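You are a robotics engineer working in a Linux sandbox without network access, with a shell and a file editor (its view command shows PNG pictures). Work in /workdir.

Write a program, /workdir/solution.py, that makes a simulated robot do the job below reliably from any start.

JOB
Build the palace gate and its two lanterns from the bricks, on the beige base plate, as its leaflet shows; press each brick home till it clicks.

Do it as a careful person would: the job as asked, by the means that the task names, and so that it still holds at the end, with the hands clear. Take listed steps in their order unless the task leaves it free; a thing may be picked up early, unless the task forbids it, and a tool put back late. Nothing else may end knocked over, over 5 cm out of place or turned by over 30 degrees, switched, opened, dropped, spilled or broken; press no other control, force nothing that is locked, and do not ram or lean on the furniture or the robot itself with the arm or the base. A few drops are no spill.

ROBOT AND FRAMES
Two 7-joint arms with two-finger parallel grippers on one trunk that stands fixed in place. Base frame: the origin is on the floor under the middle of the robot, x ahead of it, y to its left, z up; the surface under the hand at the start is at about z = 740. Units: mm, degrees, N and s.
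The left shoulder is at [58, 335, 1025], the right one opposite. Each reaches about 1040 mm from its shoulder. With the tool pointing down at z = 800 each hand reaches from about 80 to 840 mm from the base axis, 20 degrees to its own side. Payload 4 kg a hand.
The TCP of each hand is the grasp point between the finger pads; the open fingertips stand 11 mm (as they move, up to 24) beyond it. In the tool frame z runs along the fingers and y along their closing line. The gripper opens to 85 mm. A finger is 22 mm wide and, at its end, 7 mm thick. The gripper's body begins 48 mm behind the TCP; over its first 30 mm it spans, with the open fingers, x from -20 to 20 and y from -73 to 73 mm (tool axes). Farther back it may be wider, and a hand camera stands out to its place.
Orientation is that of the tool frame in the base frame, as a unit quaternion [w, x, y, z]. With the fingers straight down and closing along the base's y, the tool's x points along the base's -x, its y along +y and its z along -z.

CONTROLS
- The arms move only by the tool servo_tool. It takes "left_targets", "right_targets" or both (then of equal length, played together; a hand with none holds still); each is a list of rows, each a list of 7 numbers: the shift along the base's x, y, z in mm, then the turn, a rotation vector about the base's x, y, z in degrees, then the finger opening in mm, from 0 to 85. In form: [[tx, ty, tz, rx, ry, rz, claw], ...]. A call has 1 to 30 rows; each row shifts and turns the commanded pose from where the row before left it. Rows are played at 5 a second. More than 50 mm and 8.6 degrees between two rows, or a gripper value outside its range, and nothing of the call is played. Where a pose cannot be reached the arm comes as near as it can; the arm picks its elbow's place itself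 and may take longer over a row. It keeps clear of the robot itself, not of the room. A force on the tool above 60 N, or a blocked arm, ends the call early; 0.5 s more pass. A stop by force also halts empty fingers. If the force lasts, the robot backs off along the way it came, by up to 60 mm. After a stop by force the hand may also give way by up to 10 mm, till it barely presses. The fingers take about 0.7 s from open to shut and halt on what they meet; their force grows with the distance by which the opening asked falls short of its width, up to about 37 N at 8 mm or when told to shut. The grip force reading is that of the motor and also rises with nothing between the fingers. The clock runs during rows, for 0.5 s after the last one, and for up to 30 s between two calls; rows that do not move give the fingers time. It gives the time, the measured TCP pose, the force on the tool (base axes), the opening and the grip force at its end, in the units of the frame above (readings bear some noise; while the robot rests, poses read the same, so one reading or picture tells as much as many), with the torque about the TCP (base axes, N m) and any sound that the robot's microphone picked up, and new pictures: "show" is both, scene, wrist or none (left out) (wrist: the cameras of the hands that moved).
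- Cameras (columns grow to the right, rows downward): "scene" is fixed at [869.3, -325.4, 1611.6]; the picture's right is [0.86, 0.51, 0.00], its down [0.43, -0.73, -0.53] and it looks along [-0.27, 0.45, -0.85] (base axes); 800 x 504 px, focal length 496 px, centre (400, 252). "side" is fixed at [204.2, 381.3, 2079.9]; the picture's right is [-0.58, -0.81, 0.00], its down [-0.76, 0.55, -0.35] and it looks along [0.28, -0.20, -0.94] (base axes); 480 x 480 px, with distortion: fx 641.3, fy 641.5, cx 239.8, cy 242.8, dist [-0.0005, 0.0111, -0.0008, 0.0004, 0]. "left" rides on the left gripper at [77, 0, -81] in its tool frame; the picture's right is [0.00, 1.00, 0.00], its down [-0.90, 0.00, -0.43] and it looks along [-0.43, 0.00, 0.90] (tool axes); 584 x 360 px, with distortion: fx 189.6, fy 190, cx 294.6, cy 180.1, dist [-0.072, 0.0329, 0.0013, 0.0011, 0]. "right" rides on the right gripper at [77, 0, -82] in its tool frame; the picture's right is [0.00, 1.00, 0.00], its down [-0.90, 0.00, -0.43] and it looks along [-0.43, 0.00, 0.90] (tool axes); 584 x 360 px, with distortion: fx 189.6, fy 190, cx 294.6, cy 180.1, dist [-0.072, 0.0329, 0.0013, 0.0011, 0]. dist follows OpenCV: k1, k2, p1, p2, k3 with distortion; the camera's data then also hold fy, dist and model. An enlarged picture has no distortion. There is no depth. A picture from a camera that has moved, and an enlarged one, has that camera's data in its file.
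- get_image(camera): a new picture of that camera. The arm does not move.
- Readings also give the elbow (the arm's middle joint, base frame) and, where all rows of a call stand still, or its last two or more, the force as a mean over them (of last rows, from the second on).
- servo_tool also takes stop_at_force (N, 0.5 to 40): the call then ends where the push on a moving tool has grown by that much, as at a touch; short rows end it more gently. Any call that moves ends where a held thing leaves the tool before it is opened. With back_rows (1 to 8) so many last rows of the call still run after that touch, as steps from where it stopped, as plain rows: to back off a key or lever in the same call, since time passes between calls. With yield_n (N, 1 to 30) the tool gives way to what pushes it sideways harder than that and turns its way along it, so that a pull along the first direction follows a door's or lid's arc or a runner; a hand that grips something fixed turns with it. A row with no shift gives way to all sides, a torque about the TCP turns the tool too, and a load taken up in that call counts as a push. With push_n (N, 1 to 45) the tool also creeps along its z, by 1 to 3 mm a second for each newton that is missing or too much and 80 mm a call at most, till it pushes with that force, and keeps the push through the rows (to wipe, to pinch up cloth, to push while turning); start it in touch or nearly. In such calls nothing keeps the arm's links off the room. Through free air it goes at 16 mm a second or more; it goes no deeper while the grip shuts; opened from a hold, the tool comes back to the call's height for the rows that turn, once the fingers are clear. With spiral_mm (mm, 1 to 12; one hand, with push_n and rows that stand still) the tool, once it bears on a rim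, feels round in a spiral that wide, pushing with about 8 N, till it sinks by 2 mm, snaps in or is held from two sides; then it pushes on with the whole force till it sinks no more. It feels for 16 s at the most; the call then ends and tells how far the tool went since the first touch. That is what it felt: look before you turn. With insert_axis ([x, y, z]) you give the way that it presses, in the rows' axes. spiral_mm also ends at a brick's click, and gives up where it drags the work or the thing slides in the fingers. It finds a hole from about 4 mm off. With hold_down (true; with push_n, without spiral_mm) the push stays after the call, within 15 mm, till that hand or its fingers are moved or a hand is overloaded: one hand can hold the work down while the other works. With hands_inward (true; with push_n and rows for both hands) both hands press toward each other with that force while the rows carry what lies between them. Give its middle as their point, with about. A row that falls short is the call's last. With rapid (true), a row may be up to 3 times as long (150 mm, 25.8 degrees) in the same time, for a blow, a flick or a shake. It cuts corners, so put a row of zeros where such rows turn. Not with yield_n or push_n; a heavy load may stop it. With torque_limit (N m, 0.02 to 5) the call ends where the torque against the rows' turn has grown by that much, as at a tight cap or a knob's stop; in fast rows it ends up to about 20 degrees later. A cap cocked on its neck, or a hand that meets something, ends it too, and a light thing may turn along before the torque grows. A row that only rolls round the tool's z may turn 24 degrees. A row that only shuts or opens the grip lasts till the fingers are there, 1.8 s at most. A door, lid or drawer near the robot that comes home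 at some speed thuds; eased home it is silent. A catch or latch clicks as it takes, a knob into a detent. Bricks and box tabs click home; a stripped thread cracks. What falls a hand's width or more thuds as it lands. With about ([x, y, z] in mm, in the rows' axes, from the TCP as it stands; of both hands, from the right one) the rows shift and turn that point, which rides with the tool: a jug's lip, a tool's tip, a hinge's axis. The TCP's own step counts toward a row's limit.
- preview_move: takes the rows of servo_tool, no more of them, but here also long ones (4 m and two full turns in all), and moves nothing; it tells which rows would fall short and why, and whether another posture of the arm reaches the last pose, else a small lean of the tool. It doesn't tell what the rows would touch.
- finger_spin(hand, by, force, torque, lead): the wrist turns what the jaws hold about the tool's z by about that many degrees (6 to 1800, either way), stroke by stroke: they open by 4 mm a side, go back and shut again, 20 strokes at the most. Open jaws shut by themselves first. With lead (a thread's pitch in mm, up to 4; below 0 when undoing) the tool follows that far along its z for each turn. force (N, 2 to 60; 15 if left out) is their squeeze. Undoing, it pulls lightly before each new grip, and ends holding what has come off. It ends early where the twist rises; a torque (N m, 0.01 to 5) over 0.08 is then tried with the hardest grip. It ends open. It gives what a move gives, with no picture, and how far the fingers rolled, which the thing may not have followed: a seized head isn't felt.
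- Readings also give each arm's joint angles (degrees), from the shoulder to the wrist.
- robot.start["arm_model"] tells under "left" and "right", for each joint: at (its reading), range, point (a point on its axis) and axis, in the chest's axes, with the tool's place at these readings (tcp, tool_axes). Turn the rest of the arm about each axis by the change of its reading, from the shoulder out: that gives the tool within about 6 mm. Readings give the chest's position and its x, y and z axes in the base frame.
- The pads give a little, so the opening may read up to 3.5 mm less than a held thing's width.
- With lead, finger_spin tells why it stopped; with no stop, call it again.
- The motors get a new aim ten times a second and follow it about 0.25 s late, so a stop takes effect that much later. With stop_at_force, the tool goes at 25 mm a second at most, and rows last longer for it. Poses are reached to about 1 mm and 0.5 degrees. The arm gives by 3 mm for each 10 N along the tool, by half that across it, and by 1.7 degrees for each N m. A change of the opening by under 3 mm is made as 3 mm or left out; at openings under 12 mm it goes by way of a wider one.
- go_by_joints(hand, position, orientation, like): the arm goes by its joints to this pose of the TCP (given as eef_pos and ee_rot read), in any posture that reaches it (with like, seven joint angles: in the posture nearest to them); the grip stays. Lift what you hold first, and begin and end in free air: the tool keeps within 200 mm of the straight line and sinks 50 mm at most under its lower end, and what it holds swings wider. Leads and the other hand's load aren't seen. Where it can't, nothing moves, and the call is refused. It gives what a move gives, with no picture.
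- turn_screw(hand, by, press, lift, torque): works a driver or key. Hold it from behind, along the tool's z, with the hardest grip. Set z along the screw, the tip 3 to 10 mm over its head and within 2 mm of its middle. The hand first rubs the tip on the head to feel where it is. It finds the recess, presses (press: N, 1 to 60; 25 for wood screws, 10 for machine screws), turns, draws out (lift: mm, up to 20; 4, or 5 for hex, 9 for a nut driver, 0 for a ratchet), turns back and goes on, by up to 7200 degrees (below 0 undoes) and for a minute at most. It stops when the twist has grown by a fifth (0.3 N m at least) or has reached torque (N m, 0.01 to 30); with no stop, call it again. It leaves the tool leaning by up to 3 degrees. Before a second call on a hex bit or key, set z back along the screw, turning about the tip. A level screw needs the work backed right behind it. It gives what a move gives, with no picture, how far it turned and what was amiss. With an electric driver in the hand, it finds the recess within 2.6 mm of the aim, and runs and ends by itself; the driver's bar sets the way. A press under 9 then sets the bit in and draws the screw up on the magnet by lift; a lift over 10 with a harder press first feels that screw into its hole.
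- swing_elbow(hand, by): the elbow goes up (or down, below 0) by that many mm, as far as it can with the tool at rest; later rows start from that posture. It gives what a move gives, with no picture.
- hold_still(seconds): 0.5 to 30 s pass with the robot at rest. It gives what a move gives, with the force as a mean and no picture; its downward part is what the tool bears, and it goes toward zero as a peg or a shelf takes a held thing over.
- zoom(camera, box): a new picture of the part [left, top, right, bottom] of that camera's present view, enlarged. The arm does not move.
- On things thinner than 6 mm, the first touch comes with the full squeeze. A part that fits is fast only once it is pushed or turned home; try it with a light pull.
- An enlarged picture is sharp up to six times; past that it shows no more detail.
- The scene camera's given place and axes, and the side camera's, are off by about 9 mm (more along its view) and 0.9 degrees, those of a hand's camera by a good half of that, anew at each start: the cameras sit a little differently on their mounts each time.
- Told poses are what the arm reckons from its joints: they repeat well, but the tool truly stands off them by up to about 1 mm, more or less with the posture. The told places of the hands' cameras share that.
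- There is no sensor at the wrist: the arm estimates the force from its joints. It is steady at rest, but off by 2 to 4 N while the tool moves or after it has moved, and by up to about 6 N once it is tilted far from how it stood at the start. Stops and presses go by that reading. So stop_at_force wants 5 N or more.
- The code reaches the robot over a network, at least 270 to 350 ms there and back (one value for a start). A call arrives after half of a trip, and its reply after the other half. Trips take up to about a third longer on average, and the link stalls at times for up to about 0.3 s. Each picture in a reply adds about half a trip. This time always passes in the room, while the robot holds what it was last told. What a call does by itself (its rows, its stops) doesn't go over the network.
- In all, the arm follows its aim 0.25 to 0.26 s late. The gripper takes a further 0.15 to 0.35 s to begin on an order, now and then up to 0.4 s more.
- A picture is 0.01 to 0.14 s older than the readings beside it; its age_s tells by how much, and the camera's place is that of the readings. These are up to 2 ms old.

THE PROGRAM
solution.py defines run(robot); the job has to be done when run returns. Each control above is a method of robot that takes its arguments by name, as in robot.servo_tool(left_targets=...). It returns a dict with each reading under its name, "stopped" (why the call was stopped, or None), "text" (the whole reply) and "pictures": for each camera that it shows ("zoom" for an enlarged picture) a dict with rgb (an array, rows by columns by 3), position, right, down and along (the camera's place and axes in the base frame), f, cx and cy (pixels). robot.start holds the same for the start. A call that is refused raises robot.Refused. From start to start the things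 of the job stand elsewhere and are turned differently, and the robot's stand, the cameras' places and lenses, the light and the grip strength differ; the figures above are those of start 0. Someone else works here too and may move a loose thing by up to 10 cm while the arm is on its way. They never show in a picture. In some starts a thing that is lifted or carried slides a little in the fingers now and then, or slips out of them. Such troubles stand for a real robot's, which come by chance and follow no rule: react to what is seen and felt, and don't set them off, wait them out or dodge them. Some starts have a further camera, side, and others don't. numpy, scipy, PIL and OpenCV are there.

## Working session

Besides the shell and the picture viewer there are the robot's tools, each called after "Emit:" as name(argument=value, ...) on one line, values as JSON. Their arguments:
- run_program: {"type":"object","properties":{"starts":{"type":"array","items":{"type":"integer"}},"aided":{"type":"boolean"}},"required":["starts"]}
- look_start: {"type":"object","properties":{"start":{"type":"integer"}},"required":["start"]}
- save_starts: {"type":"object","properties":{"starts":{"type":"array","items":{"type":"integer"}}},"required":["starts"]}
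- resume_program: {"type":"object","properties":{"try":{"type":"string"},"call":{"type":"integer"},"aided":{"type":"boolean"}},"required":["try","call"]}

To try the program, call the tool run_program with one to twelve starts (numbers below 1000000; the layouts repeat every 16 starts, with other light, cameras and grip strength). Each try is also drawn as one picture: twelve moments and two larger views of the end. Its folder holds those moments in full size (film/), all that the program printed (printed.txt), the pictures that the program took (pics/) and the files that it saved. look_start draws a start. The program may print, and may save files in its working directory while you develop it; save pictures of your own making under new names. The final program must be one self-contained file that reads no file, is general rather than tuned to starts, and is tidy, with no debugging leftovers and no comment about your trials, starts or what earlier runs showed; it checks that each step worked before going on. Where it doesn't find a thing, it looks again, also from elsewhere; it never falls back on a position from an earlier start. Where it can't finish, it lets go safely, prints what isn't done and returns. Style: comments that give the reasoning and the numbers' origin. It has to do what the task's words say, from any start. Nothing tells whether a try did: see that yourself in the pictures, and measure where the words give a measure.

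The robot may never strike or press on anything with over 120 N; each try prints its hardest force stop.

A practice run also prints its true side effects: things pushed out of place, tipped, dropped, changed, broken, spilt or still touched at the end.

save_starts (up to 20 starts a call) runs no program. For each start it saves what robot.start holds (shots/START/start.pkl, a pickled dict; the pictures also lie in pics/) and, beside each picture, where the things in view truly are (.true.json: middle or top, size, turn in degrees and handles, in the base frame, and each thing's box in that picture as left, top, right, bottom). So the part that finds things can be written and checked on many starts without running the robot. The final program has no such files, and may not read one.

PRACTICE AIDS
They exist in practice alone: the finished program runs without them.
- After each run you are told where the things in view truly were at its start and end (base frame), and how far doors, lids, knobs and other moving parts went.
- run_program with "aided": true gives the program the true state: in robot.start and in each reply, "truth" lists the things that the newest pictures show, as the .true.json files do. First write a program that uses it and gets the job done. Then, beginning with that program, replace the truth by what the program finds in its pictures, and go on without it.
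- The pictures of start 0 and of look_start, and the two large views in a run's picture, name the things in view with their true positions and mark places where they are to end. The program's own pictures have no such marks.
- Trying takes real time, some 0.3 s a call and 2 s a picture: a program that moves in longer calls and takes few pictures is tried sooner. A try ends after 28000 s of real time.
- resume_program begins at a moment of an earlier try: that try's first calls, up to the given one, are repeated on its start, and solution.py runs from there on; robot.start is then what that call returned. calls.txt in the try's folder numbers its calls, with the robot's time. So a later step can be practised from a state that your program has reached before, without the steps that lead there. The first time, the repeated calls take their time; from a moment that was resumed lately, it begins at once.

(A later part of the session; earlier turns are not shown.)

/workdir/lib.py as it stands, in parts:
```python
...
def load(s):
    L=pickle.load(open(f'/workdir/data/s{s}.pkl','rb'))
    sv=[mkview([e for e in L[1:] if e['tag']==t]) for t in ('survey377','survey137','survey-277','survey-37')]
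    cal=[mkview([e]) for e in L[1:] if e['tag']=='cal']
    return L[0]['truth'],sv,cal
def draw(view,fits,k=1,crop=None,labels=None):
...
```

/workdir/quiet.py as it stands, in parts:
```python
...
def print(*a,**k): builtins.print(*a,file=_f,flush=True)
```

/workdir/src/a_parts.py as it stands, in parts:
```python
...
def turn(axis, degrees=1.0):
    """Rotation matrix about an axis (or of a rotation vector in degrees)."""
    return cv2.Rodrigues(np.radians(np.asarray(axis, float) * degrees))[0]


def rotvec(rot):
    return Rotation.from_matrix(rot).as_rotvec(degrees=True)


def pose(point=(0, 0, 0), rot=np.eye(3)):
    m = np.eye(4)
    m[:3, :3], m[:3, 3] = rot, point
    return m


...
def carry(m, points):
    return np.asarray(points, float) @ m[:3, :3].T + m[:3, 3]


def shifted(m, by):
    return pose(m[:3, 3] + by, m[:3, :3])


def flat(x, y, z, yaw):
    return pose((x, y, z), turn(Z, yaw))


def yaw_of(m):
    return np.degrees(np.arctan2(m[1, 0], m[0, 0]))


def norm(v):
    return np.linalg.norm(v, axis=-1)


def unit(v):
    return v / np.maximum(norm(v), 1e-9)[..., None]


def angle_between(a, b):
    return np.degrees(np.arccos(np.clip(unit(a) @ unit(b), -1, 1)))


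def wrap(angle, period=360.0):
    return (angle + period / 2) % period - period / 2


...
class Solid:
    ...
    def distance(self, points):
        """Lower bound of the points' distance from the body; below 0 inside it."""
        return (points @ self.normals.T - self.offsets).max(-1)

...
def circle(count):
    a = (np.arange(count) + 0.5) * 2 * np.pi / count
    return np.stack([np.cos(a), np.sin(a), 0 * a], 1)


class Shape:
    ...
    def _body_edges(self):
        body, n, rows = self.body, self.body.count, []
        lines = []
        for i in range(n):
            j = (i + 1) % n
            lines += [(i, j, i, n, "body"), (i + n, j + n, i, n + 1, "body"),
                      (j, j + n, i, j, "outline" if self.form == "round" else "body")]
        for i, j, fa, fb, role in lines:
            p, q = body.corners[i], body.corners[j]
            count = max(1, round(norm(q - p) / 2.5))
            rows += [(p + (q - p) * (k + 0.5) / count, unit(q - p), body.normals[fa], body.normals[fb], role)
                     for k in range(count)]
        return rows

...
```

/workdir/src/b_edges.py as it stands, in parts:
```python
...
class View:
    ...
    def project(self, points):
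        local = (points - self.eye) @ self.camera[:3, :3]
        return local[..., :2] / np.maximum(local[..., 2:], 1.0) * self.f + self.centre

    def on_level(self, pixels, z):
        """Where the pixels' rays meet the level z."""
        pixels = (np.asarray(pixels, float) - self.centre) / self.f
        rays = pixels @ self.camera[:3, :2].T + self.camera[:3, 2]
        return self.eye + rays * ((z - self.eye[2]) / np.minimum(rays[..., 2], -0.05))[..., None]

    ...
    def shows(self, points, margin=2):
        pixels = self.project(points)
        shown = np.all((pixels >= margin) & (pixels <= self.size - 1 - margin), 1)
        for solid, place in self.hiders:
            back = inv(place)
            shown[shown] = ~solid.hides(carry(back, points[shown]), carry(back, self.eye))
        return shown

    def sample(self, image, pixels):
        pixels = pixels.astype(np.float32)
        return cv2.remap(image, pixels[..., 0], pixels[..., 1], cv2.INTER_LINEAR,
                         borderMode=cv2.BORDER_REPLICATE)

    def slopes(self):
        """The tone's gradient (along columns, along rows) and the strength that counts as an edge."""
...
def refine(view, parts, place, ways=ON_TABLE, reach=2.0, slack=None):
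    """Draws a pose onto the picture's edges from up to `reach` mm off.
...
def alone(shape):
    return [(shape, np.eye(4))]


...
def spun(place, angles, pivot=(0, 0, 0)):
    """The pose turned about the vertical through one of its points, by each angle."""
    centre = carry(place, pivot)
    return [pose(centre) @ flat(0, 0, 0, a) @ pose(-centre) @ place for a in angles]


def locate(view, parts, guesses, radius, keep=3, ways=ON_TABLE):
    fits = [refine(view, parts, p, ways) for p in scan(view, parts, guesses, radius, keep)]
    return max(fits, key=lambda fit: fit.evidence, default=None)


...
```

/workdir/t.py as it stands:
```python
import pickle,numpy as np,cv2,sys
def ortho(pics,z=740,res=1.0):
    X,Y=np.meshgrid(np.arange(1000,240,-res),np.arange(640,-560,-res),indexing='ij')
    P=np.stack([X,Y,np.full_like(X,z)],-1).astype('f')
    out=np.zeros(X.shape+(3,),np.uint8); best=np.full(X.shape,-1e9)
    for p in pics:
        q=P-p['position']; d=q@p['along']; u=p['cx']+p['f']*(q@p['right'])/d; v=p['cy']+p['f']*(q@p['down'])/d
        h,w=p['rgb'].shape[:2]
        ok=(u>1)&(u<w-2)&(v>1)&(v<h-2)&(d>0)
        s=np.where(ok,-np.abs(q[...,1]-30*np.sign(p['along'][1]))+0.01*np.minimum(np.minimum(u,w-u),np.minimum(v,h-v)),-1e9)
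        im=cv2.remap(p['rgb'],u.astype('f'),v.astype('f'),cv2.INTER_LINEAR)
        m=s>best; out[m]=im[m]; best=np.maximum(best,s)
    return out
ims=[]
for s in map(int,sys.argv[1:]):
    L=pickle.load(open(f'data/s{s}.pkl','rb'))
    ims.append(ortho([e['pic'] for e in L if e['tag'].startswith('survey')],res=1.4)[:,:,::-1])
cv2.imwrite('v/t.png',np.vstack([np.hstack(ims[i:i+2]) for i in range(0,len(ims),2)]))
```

View /workdir/v/t.png

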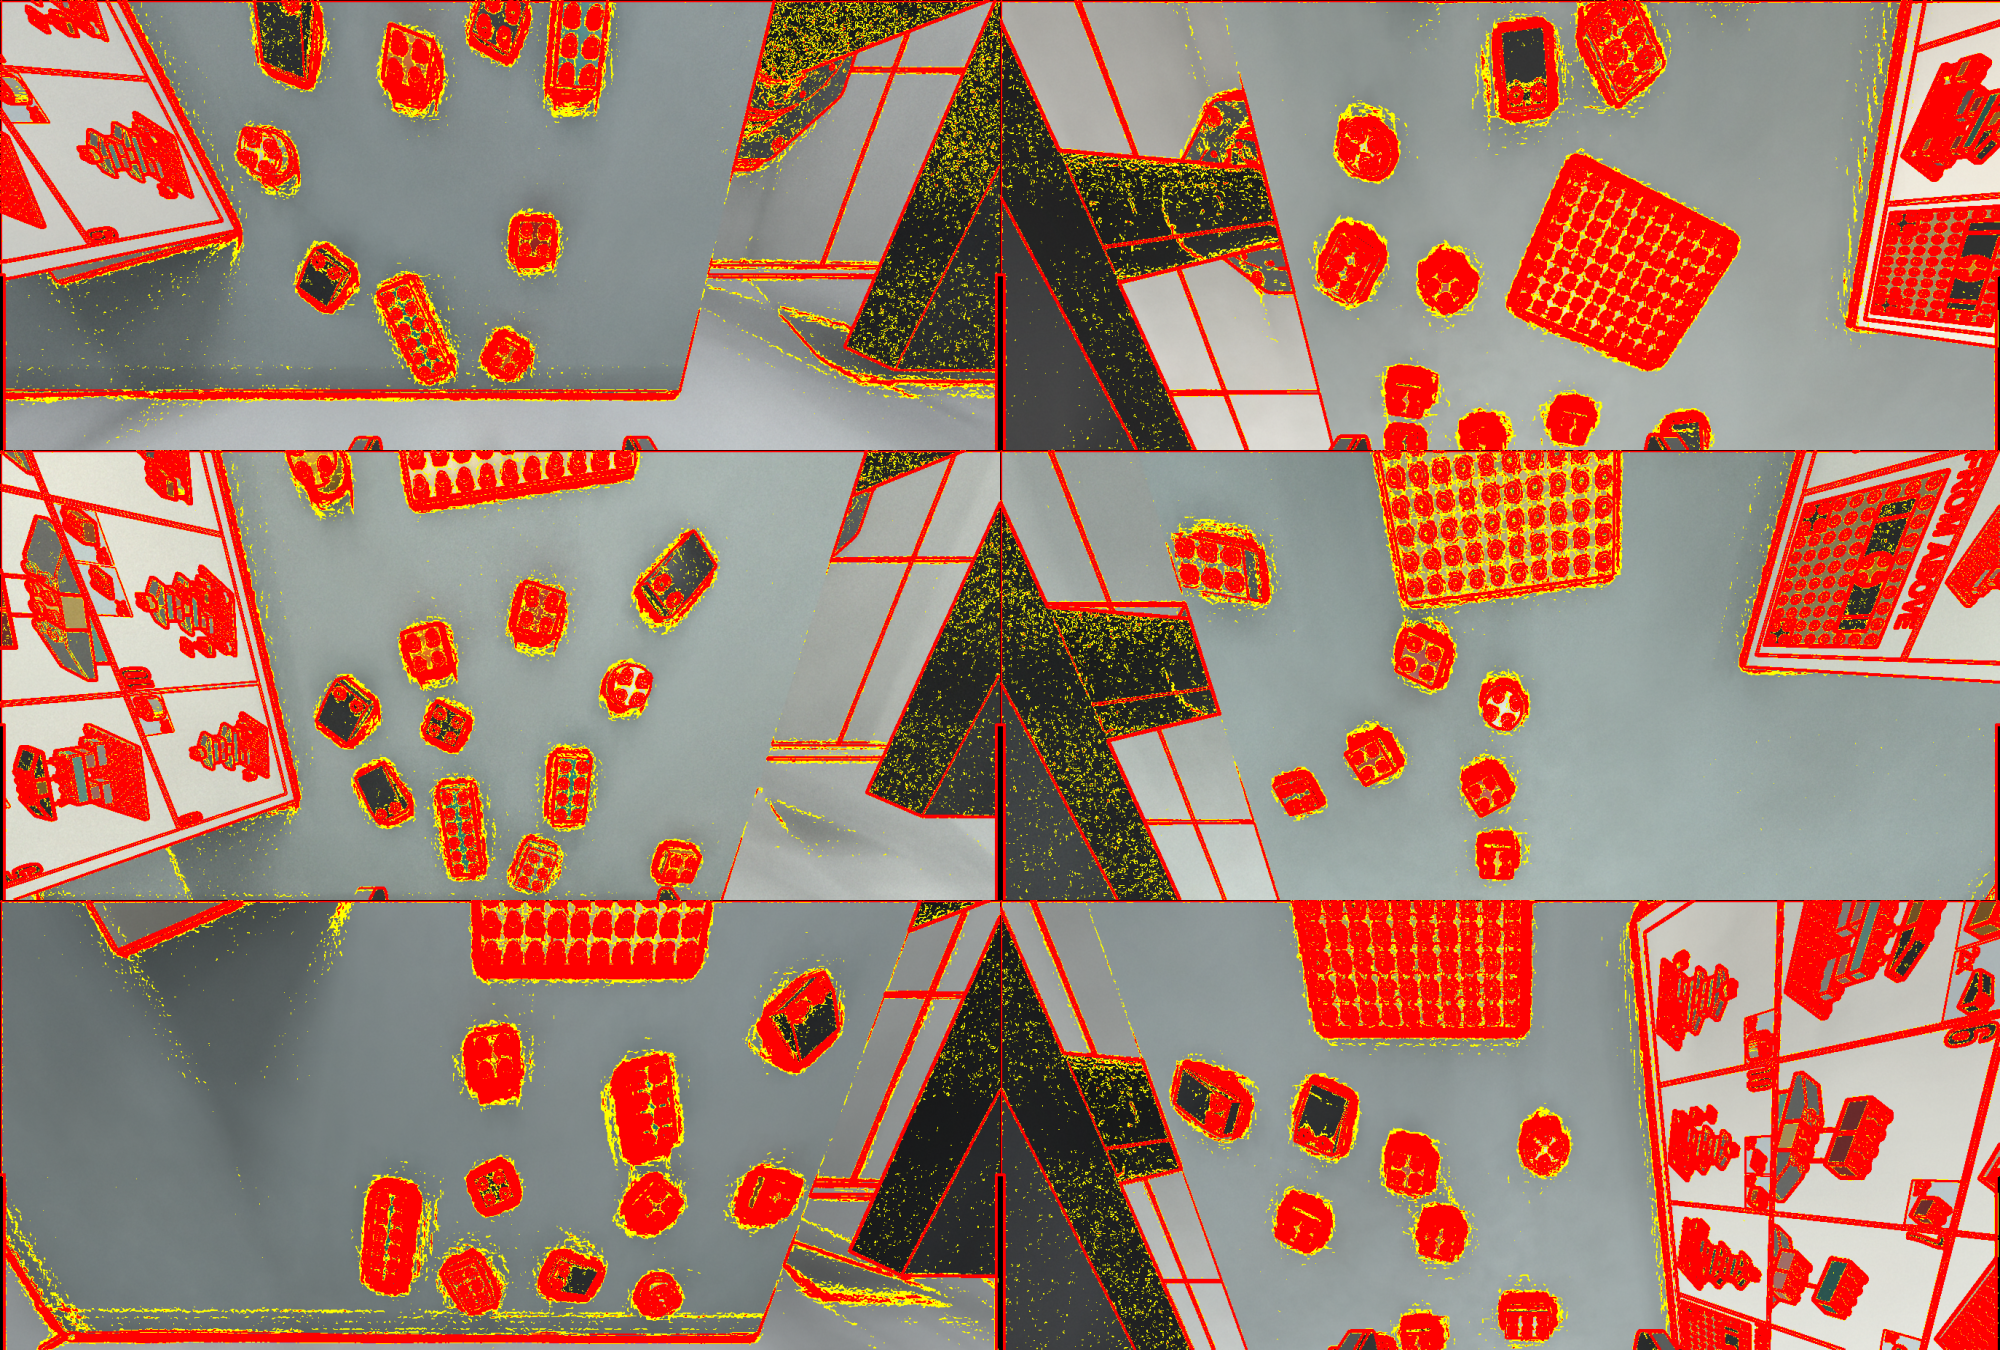

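```bash
cd /workdir; cat > t4.py <<'E'
from lib import *
import sys
XYZYAW=np.eye(6)[[0,1,2,5]]
def fit_plate(v,guess):
    ray=unit(guess[:3,3]-v.eye)
    fits=[locate(v,alone(PLATE),spun(shifted(guess,ray*d),(-2,0,2)),16,keep=1,ways=XYZYAW) for d in (-12,-4,4,12)]
    f=max((f for f in fits if f),key=lambda f:f.match)
    return refine(v,alone(PLATE),f.pose,FREE,1.0)
def bundle(fits,withf=False):
    hands=['left','right']
    def cams(p): return {h:pose(p[6*i:6*i+3],turn(p[6*i+3:6*i+6])) for i,h in enumerate(hands)}
    def res(p):
        out=[]; C=cams(p); pl=flat(p[12],p[13],740,p[14])
        for f in fits:
            v=f.view; cam=v.camera@C[v.hand]
            # compare plate pose seen (in camera frame) with predicted
            seen=cam@inv(v.camera)@f.pose
            d=seen[:3,3]-pl[:3,3]; r=rotvec(seen[:3,:3]@pl[:3,:3].T)
            out+=[*(d/.5),*(r/.12)]
        out+=[*(p[0:3]/6),*(p[3:6]/.6),*(p[6:9]/6),*(p[9:12]/.6)]
        return np.array(out)
    p0=np.r_[np.zeros(12),fits[0].pose[:2,3],yaw_of(fits[0].pose)]
    s=least_squares(res,p0); return s.x,s.fun[:-12].reshape(-1,6)*[.5,.5,.5,.12,.12,.12],cams(s.x)
np.set_printoptions(precision=2,suppress=True,linewidth=150)
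CAL={}
for s in range(16):
    T,sv,cal=load(s); p=T[0]; g=flat(*p['centre'][:2],740,p['yaw'])
    fits=[fit_plate(v,g) for v in cal]
    x,r,C=bundle(fits); CAL[s]=C
    print(s,'match',np.array([f.match for f in fits]),'plate err',x[12:]-[*p['centre'][:2],p['yaw']],'rms',np.sqrt((r**2).mean(0)))
    if s<2: print(x[:12]); print(r)
pickle.dump(CAL,open('data/cal.pkl','wb'))
E
python3 t4.py
```

```text
0 match [0.93 0.89 0.88 0.86 0.91 0.87] plate err [-0.82 -0.16  0.39] rms [0.61 0.78 0.18 0.12 0.06 0.01]
[ 1.59  1.63  3.95  0.16  0.42  0.12  4.3  -3.38 -5.04 -0.31 -0.64  0.43]
[[ 0.94 -0.68 -0.24  0.13  0.07  0.01]
 [ 0.35 -0.53 -0.04  0.08  0.05 -0.01]
 [ 0.39 -1.02  0.3   0.19 -0.02 -0.  ]
 [-0.44  1.09  0.12  0.14 -0.05  0.01]
 [-0.41  0.42 -0.18  0.04  0.11 -0.02]
 [-0.84  0.73  0.04  0.02 -0.01  0.02]]
1 match [0.9  0.82 0.8  0.9  0.91 0.9 ] plate err [ 0.86 -2.04 -0.29] rms [4.14 3.12 0.1  0.14 0.08 0.01]
[ -0.95   2.88 -13.18  -0.24   0.11   0.36  -0.9    0.8    3.37  -0.27  -0.32   0.68]
[[ 0.19  6.44 -0.17 -0.03  0.15  0.  ]
 [ 9.02 -2.85  0.05  0.03 -0.02 -0.  ]
 [-2.67 -2.59 -0.02  0.33  0.02  0.02]
 [-2.45  0.53  0.04  0.05 -0.    0.  ]
 [-1.83 -0.2   0.1   0.04  0.1  -0.02]
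 [-2.26 -1.32 -0.13  0.02  0.04 -0.  ]]
2 match [0.84 0.85 0.76 0.88 0.89 0.91] plate err [1.19 0.01 0.56] rms [0.8  0.49 0.12 0.11 0.11 0.01]
3 match [0.86 0.83 0.77 0.88 0.88 0.89] plate err [ 0.12 -0.29 -0.47] rms [0.18 0.16 0.08 0.11 0.08 0.02]
4 match [0.91 0.9  0.85 0.93 0.9  0.93] plate err [-0.55  0.35  0.07] rms [0.58 1.   0.07 0.1  0.12 0.02]
5 match [0.93 0.9  0.89 0.9  0.88 0.91] plate err [-0.13 -0.03  0.68] rms [0.3  0.86 0.08 0.18 0.06 0.02]
6 match [0.93 0.91 0.87 0.87 0.91 0.91] plate err [0.37 0.36 1.11] rms [1.69 0.54 0.09 0.15 0.07 0.02]
7 match [0.88 0.88 0.81 0.91 0.92 0.93] plate err [-0.87 -1.13 -0.69] rms [1.35 0.53 0.15 0.08 0.08 0.02]
8 match [0.89 0.85 0.83 0.84 0.85 0.82] plate err [ 0.02 -0.57 -0.54] rms [0.72 0.92 0.15 0.11 0.05 0.02]
9 match [0.92 0.91 0.86 0.83 0.86 0.82] plate err [ 0.19 -0.53  0.38] rms [0.59 0.97 0.07 0.1  0.07 0.01]
10 match [0.93 0.91 0.86 0.77 0.84 0.8 ] plate err [ 0.94 -0.72  1.05] rms [0.6  0.25 0.15 0.24 0.11 0.02]
11 match [0.93 0.9  0.89 0.91 0.9  0.95] plate err [-0.31 -0.79 -0.32] rms [0.47 1.34 0.1  0.06 0.05 0.02]
12 match [0.91 0.88 0.86 0.9  0.9  0.91] plate err [0.57 0.54 0.5 ] rms [1.1  0.72 0.07 0.11 0.08 0.01]
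13 match [0.93 0.89 0.87 0.87 0.89 0.9 ] plate err [0.7  0.83 0.5 ] rms [1.01 1.06 0.07 0.15 0.04 0.01]
14 match [0.91 0.9  0.84 0.93 0.93 0.94] plate err [ 0.47 -1.16  0.45] rms [0.77 0.58 0.16 0.05 0.08 0.02]
15 match [0.92 0.88 0.89 0.92 0.92 0.94] plate err [-0.19  0.28  0.49] rms [0.38 0.88 0.12 0.07 0.05 0.02]
```

```bash
cd /workdir; cat > src/c_find.py <<'E'


# ------------------------------------------------------------------ finding things on the table

def busy_spots(view, table):
    """Points on the table round which the picture is rich in sharp edges, the richest first."""
    gx, gy, level = view.slopes()
    sharp = np.float32(np.mean(gx * gx + gy * gy, 2) > max(0.2, 1.5 * level) ** 2)
    scale = view.scale(view.on_level(view.size / 2, table))
    shrink = 0.4 / scale
    density = cv2.GaussianBlur(cv2.resize(sharp, None, fx=shrink, fy=shrink, interpolation=cv2.INTER_AREA),
                               (0, 0), 4.0)
    rows, columns = np.nonzero((density >= cv2.dilate(density, np.ones((9, 9)))) & (density > 0.13))
    order = np.argsort(-density[rows, columns])
    return view.on_level((np.stack([columns, rows], 1)[order] + 0.5) / shrink, table + COURSE * 0.7)


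def colours_at(view, points):
    """The picture's colours (0 to 255) at those of the points that it shows."""
    points = points[view.shows(points)]
    return view.sample(view.rgb, view.project(points)[None])[0].astype(float) if len(points) else np.zeros((0, 3))


def hue_and_depth(colours):
    """Hue (degrees) and saturation of the more saturated half: gloss only pales a colour."""
    depth = np.ptp(colours, axis=1) / (colours.max(1) + 12)
    deep = depth >= np.median(depth)
    hue = cv2.cvtColor(np.float32(colours[deep].mean(0))[None, None], cv2.COLOR_RGB2HSV)[0, 0, 0]
    return wrap(hue - 120) + 120, np.median(depth[deep])


def colour_of(view, points, ring):
    """(hue, saturation, lightness against the ring of points round it) of a patch."""
    inside, outside = colours_at(view, points), colours_at(view, ring)
    if min(len(inside), len(outside)) < 4:
        return None
    return (*hue_and_depth(inside), np.median(inside.max(1)) / (np.median(outside.max(1)) + 1))


def disc(radius, step=2.0):
    grid = np.mgrid[-radius:radius + 0.1:step, -radius:radius + 0.1:step, 0:1].reshape(3, -1).T
    return grid[norm(grid) <= radius]


def colour_of_part(view, shape, place):
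    low, high = shape.body.corners.min(0) + 2, shape.body.corners.max(0) - 2
    grid = np.mgrid[low[0]:high[0]:9j, low[1]:high[1]:7j, low[2]:high[2]:4j].reshape(3, -1).T
    ring = carry(place, shape.middle) + circle(40) * (norm(np.array(shape.half)) + 16)
    return colour_of(view, carry(place, grid[shape.body.distance(grid) < -1.5]), ring)
E
cat > t5.py <<'E'
from lib import *
import sys
CAL=pickle.load(open('data/cal.pkl','rb'))
SH={'grey':KINDS['grey 2x3'],'t4':KINDS['teal 2x4'],'t6':KINDS['teal 2x6'],'sq':SQUARE,'rd':ROUND,'slope':KINDS['black slope'],'cap':KINDS['black cap']}
ims=[];rows=[]
for s in map(int,sys.argv[1:]):
    T,sv,cal=load(s); pc=np.array(T[0]['centre']); pl=flat(*pc[:2],740,T[0]['yaw'])
    for v in (sv[0],sv[2]):
        v.camera=v.camera@CAL[s][v.hand]
        t=time.time(); fits=[];lab=[]; n=0
        for p in busy_spots(v,740):
            if PLATE.body.distance(carry(inv(pl),[*p[:2],743]))<8 or p[0]>880 or p[0]<290: continue
            if any(sh.body.distance(carry(inv(f.pose),[*p[:2],743]))<5 for f,sh in fits): continue
            n+=1; res=[]
            for k,sh in SH.items():
                step=10 if sh.half[0]<20 else 8 if sh.half[0]<40 else 5
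                f=locate(v,alone(sh),spun(flat(*p[:2],740,0),np.arange(0,sh.symmetry,step)),sh.half[0]*.6+5,keep=2)
                if f: res.append((f.evidence,k,f))
            res.sort(key=lambda r:-r[0]); e,k,f=res[0]
            if f.match>.35:
                c=colour_of_part(v,SH[k],f.pose)
                fits.append((f,SH[k])); lab.append('%s %.2f %.0f/%.0f'%(k,f.match,e,res[1][0])+(' h%.0f s%.2f l%.2f'%c if c else ''))
        print(s,n,time.time()-t)
        ims.append(draw(v,[f for f,_ in fits],1,labels=lab)[:,150:1200])
cv2.imwrite('v/t.png',np.vstack([np.hstack(ims[i:i+2]) for i in range(0,len(ims),2)]))
E
python3 t5.py 8 14
```

```text
8 23 3.6540958881378174
8 14 2.1805708408355713
14 21 2.9950108528137207
14 21 3.196958065032959
```

View /workdir/v/t.png

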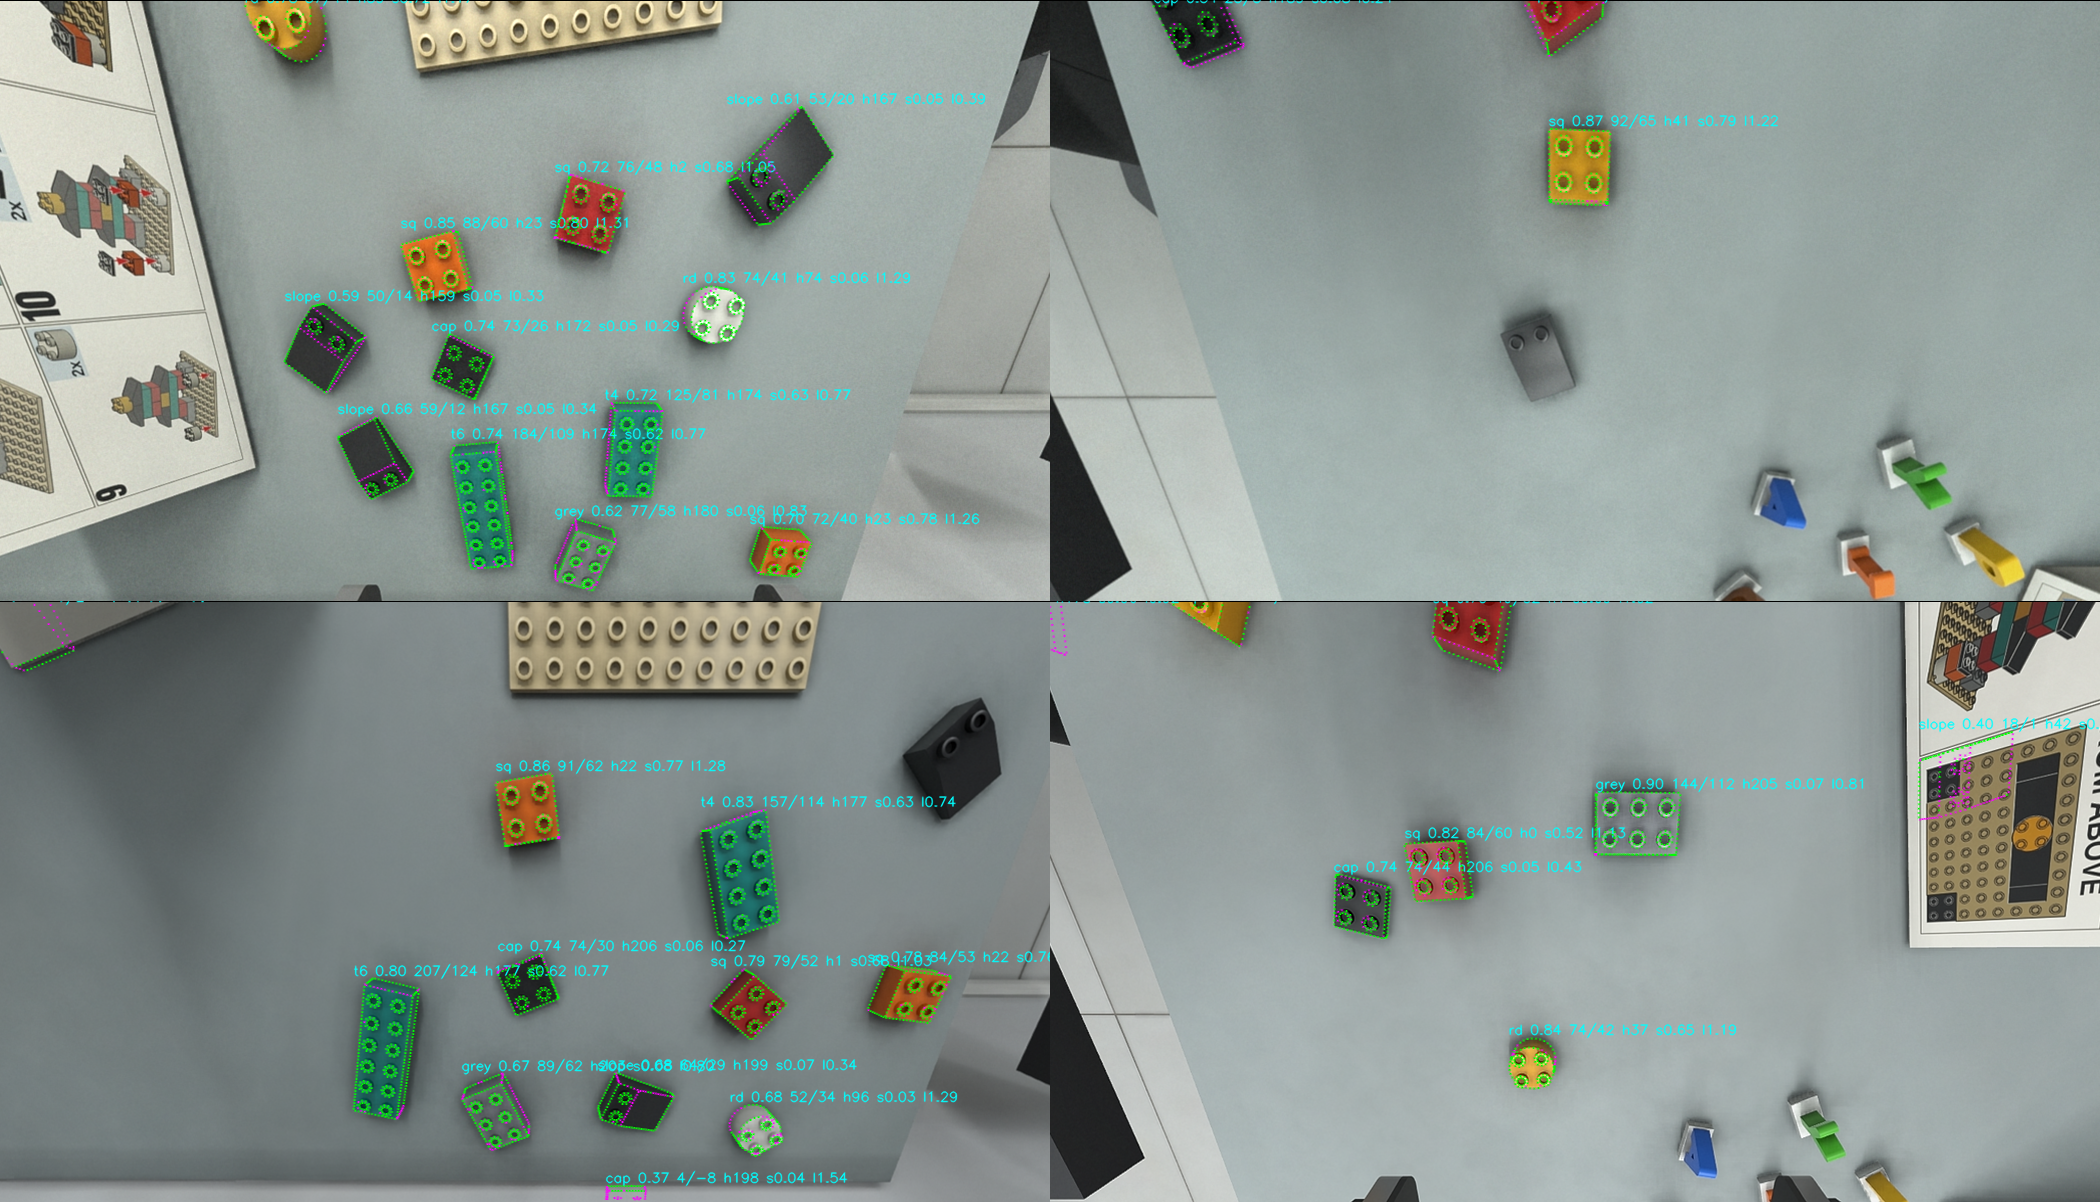

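```bash
cd /workdir; python3 - <<'E'
p='src/a_parts.py'; s=open(p).read()
s=s.replace('''        for i, j, fa, fb, role in lines:
            p, q''','''        for i, j, fa, fb, role in lines:
            if role == "body" and angle_between(body.normals[fa], body.normals[fb]) < 30:
                continue    # so blunt a crease leaves no line in a picture
            p, q''')
open(p,'w').write(s)
E
cat > t6.py <<'E'
from lib import *
import sys
CAL=pickle.load(open('data/cal.pkl','rb'))
# leaflet geometry: click-free measurement from the scene pictures + hand views
for s in (1,):
    T,sv,cal=load(s)
    for v in sv: v.camera=v.camera@CAL[s][v.hand]
    k=1373/1000
    a=sv[0].on_level(np.array([238,233])*k,740); b=sv[3].on_level(np.array([1850-1000,327])*k,740)
    print(a,b,norm(a-b))
    along=unit(b-a); back=np.cross(Z,along)
    for v,c,px in ((sv[0],a,np.array([0,279])*k),(sv[3],b,np.array([999,345])*k)):
        ray=unit(v.on_level(px,740)-v.eye); p=v.eye+ray*((c-v.eye)@along)/(ray@along)
        print(p-c,np.degrees(np.arctan2((p-c)@back,(p-c)[2])))
    print((sv[0].on_level(np.array([58,284])*k,740)-a)@np.stack([along,back],1))
T,sv,cal=load(14)
for v in sv: v.camera=v.camera@CAL[14][v.hand]
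print(sv[0].on_level(np.array([122,57])*k,740), sv[2].on_level(np.array([1910-1050+150,946-601]),740))
E
python3 t6.py; python3 t.py 2 5 11 13
```

```text
[834.22846668 338.00793733 740.        ] [934.44035936 -97.04945318 740.        ] 446.4497244668942
[ 17.43870813   4.01686303 164.34060754] 6.2145584691651825
[52.04253491 11.98757    72.79432346] 36.26550967192056
[ -3.25301517 195.94033819]
[872.86509387 207.75986399 740.        ] [ 810.7540211  -255.26497002  740.        ]
```

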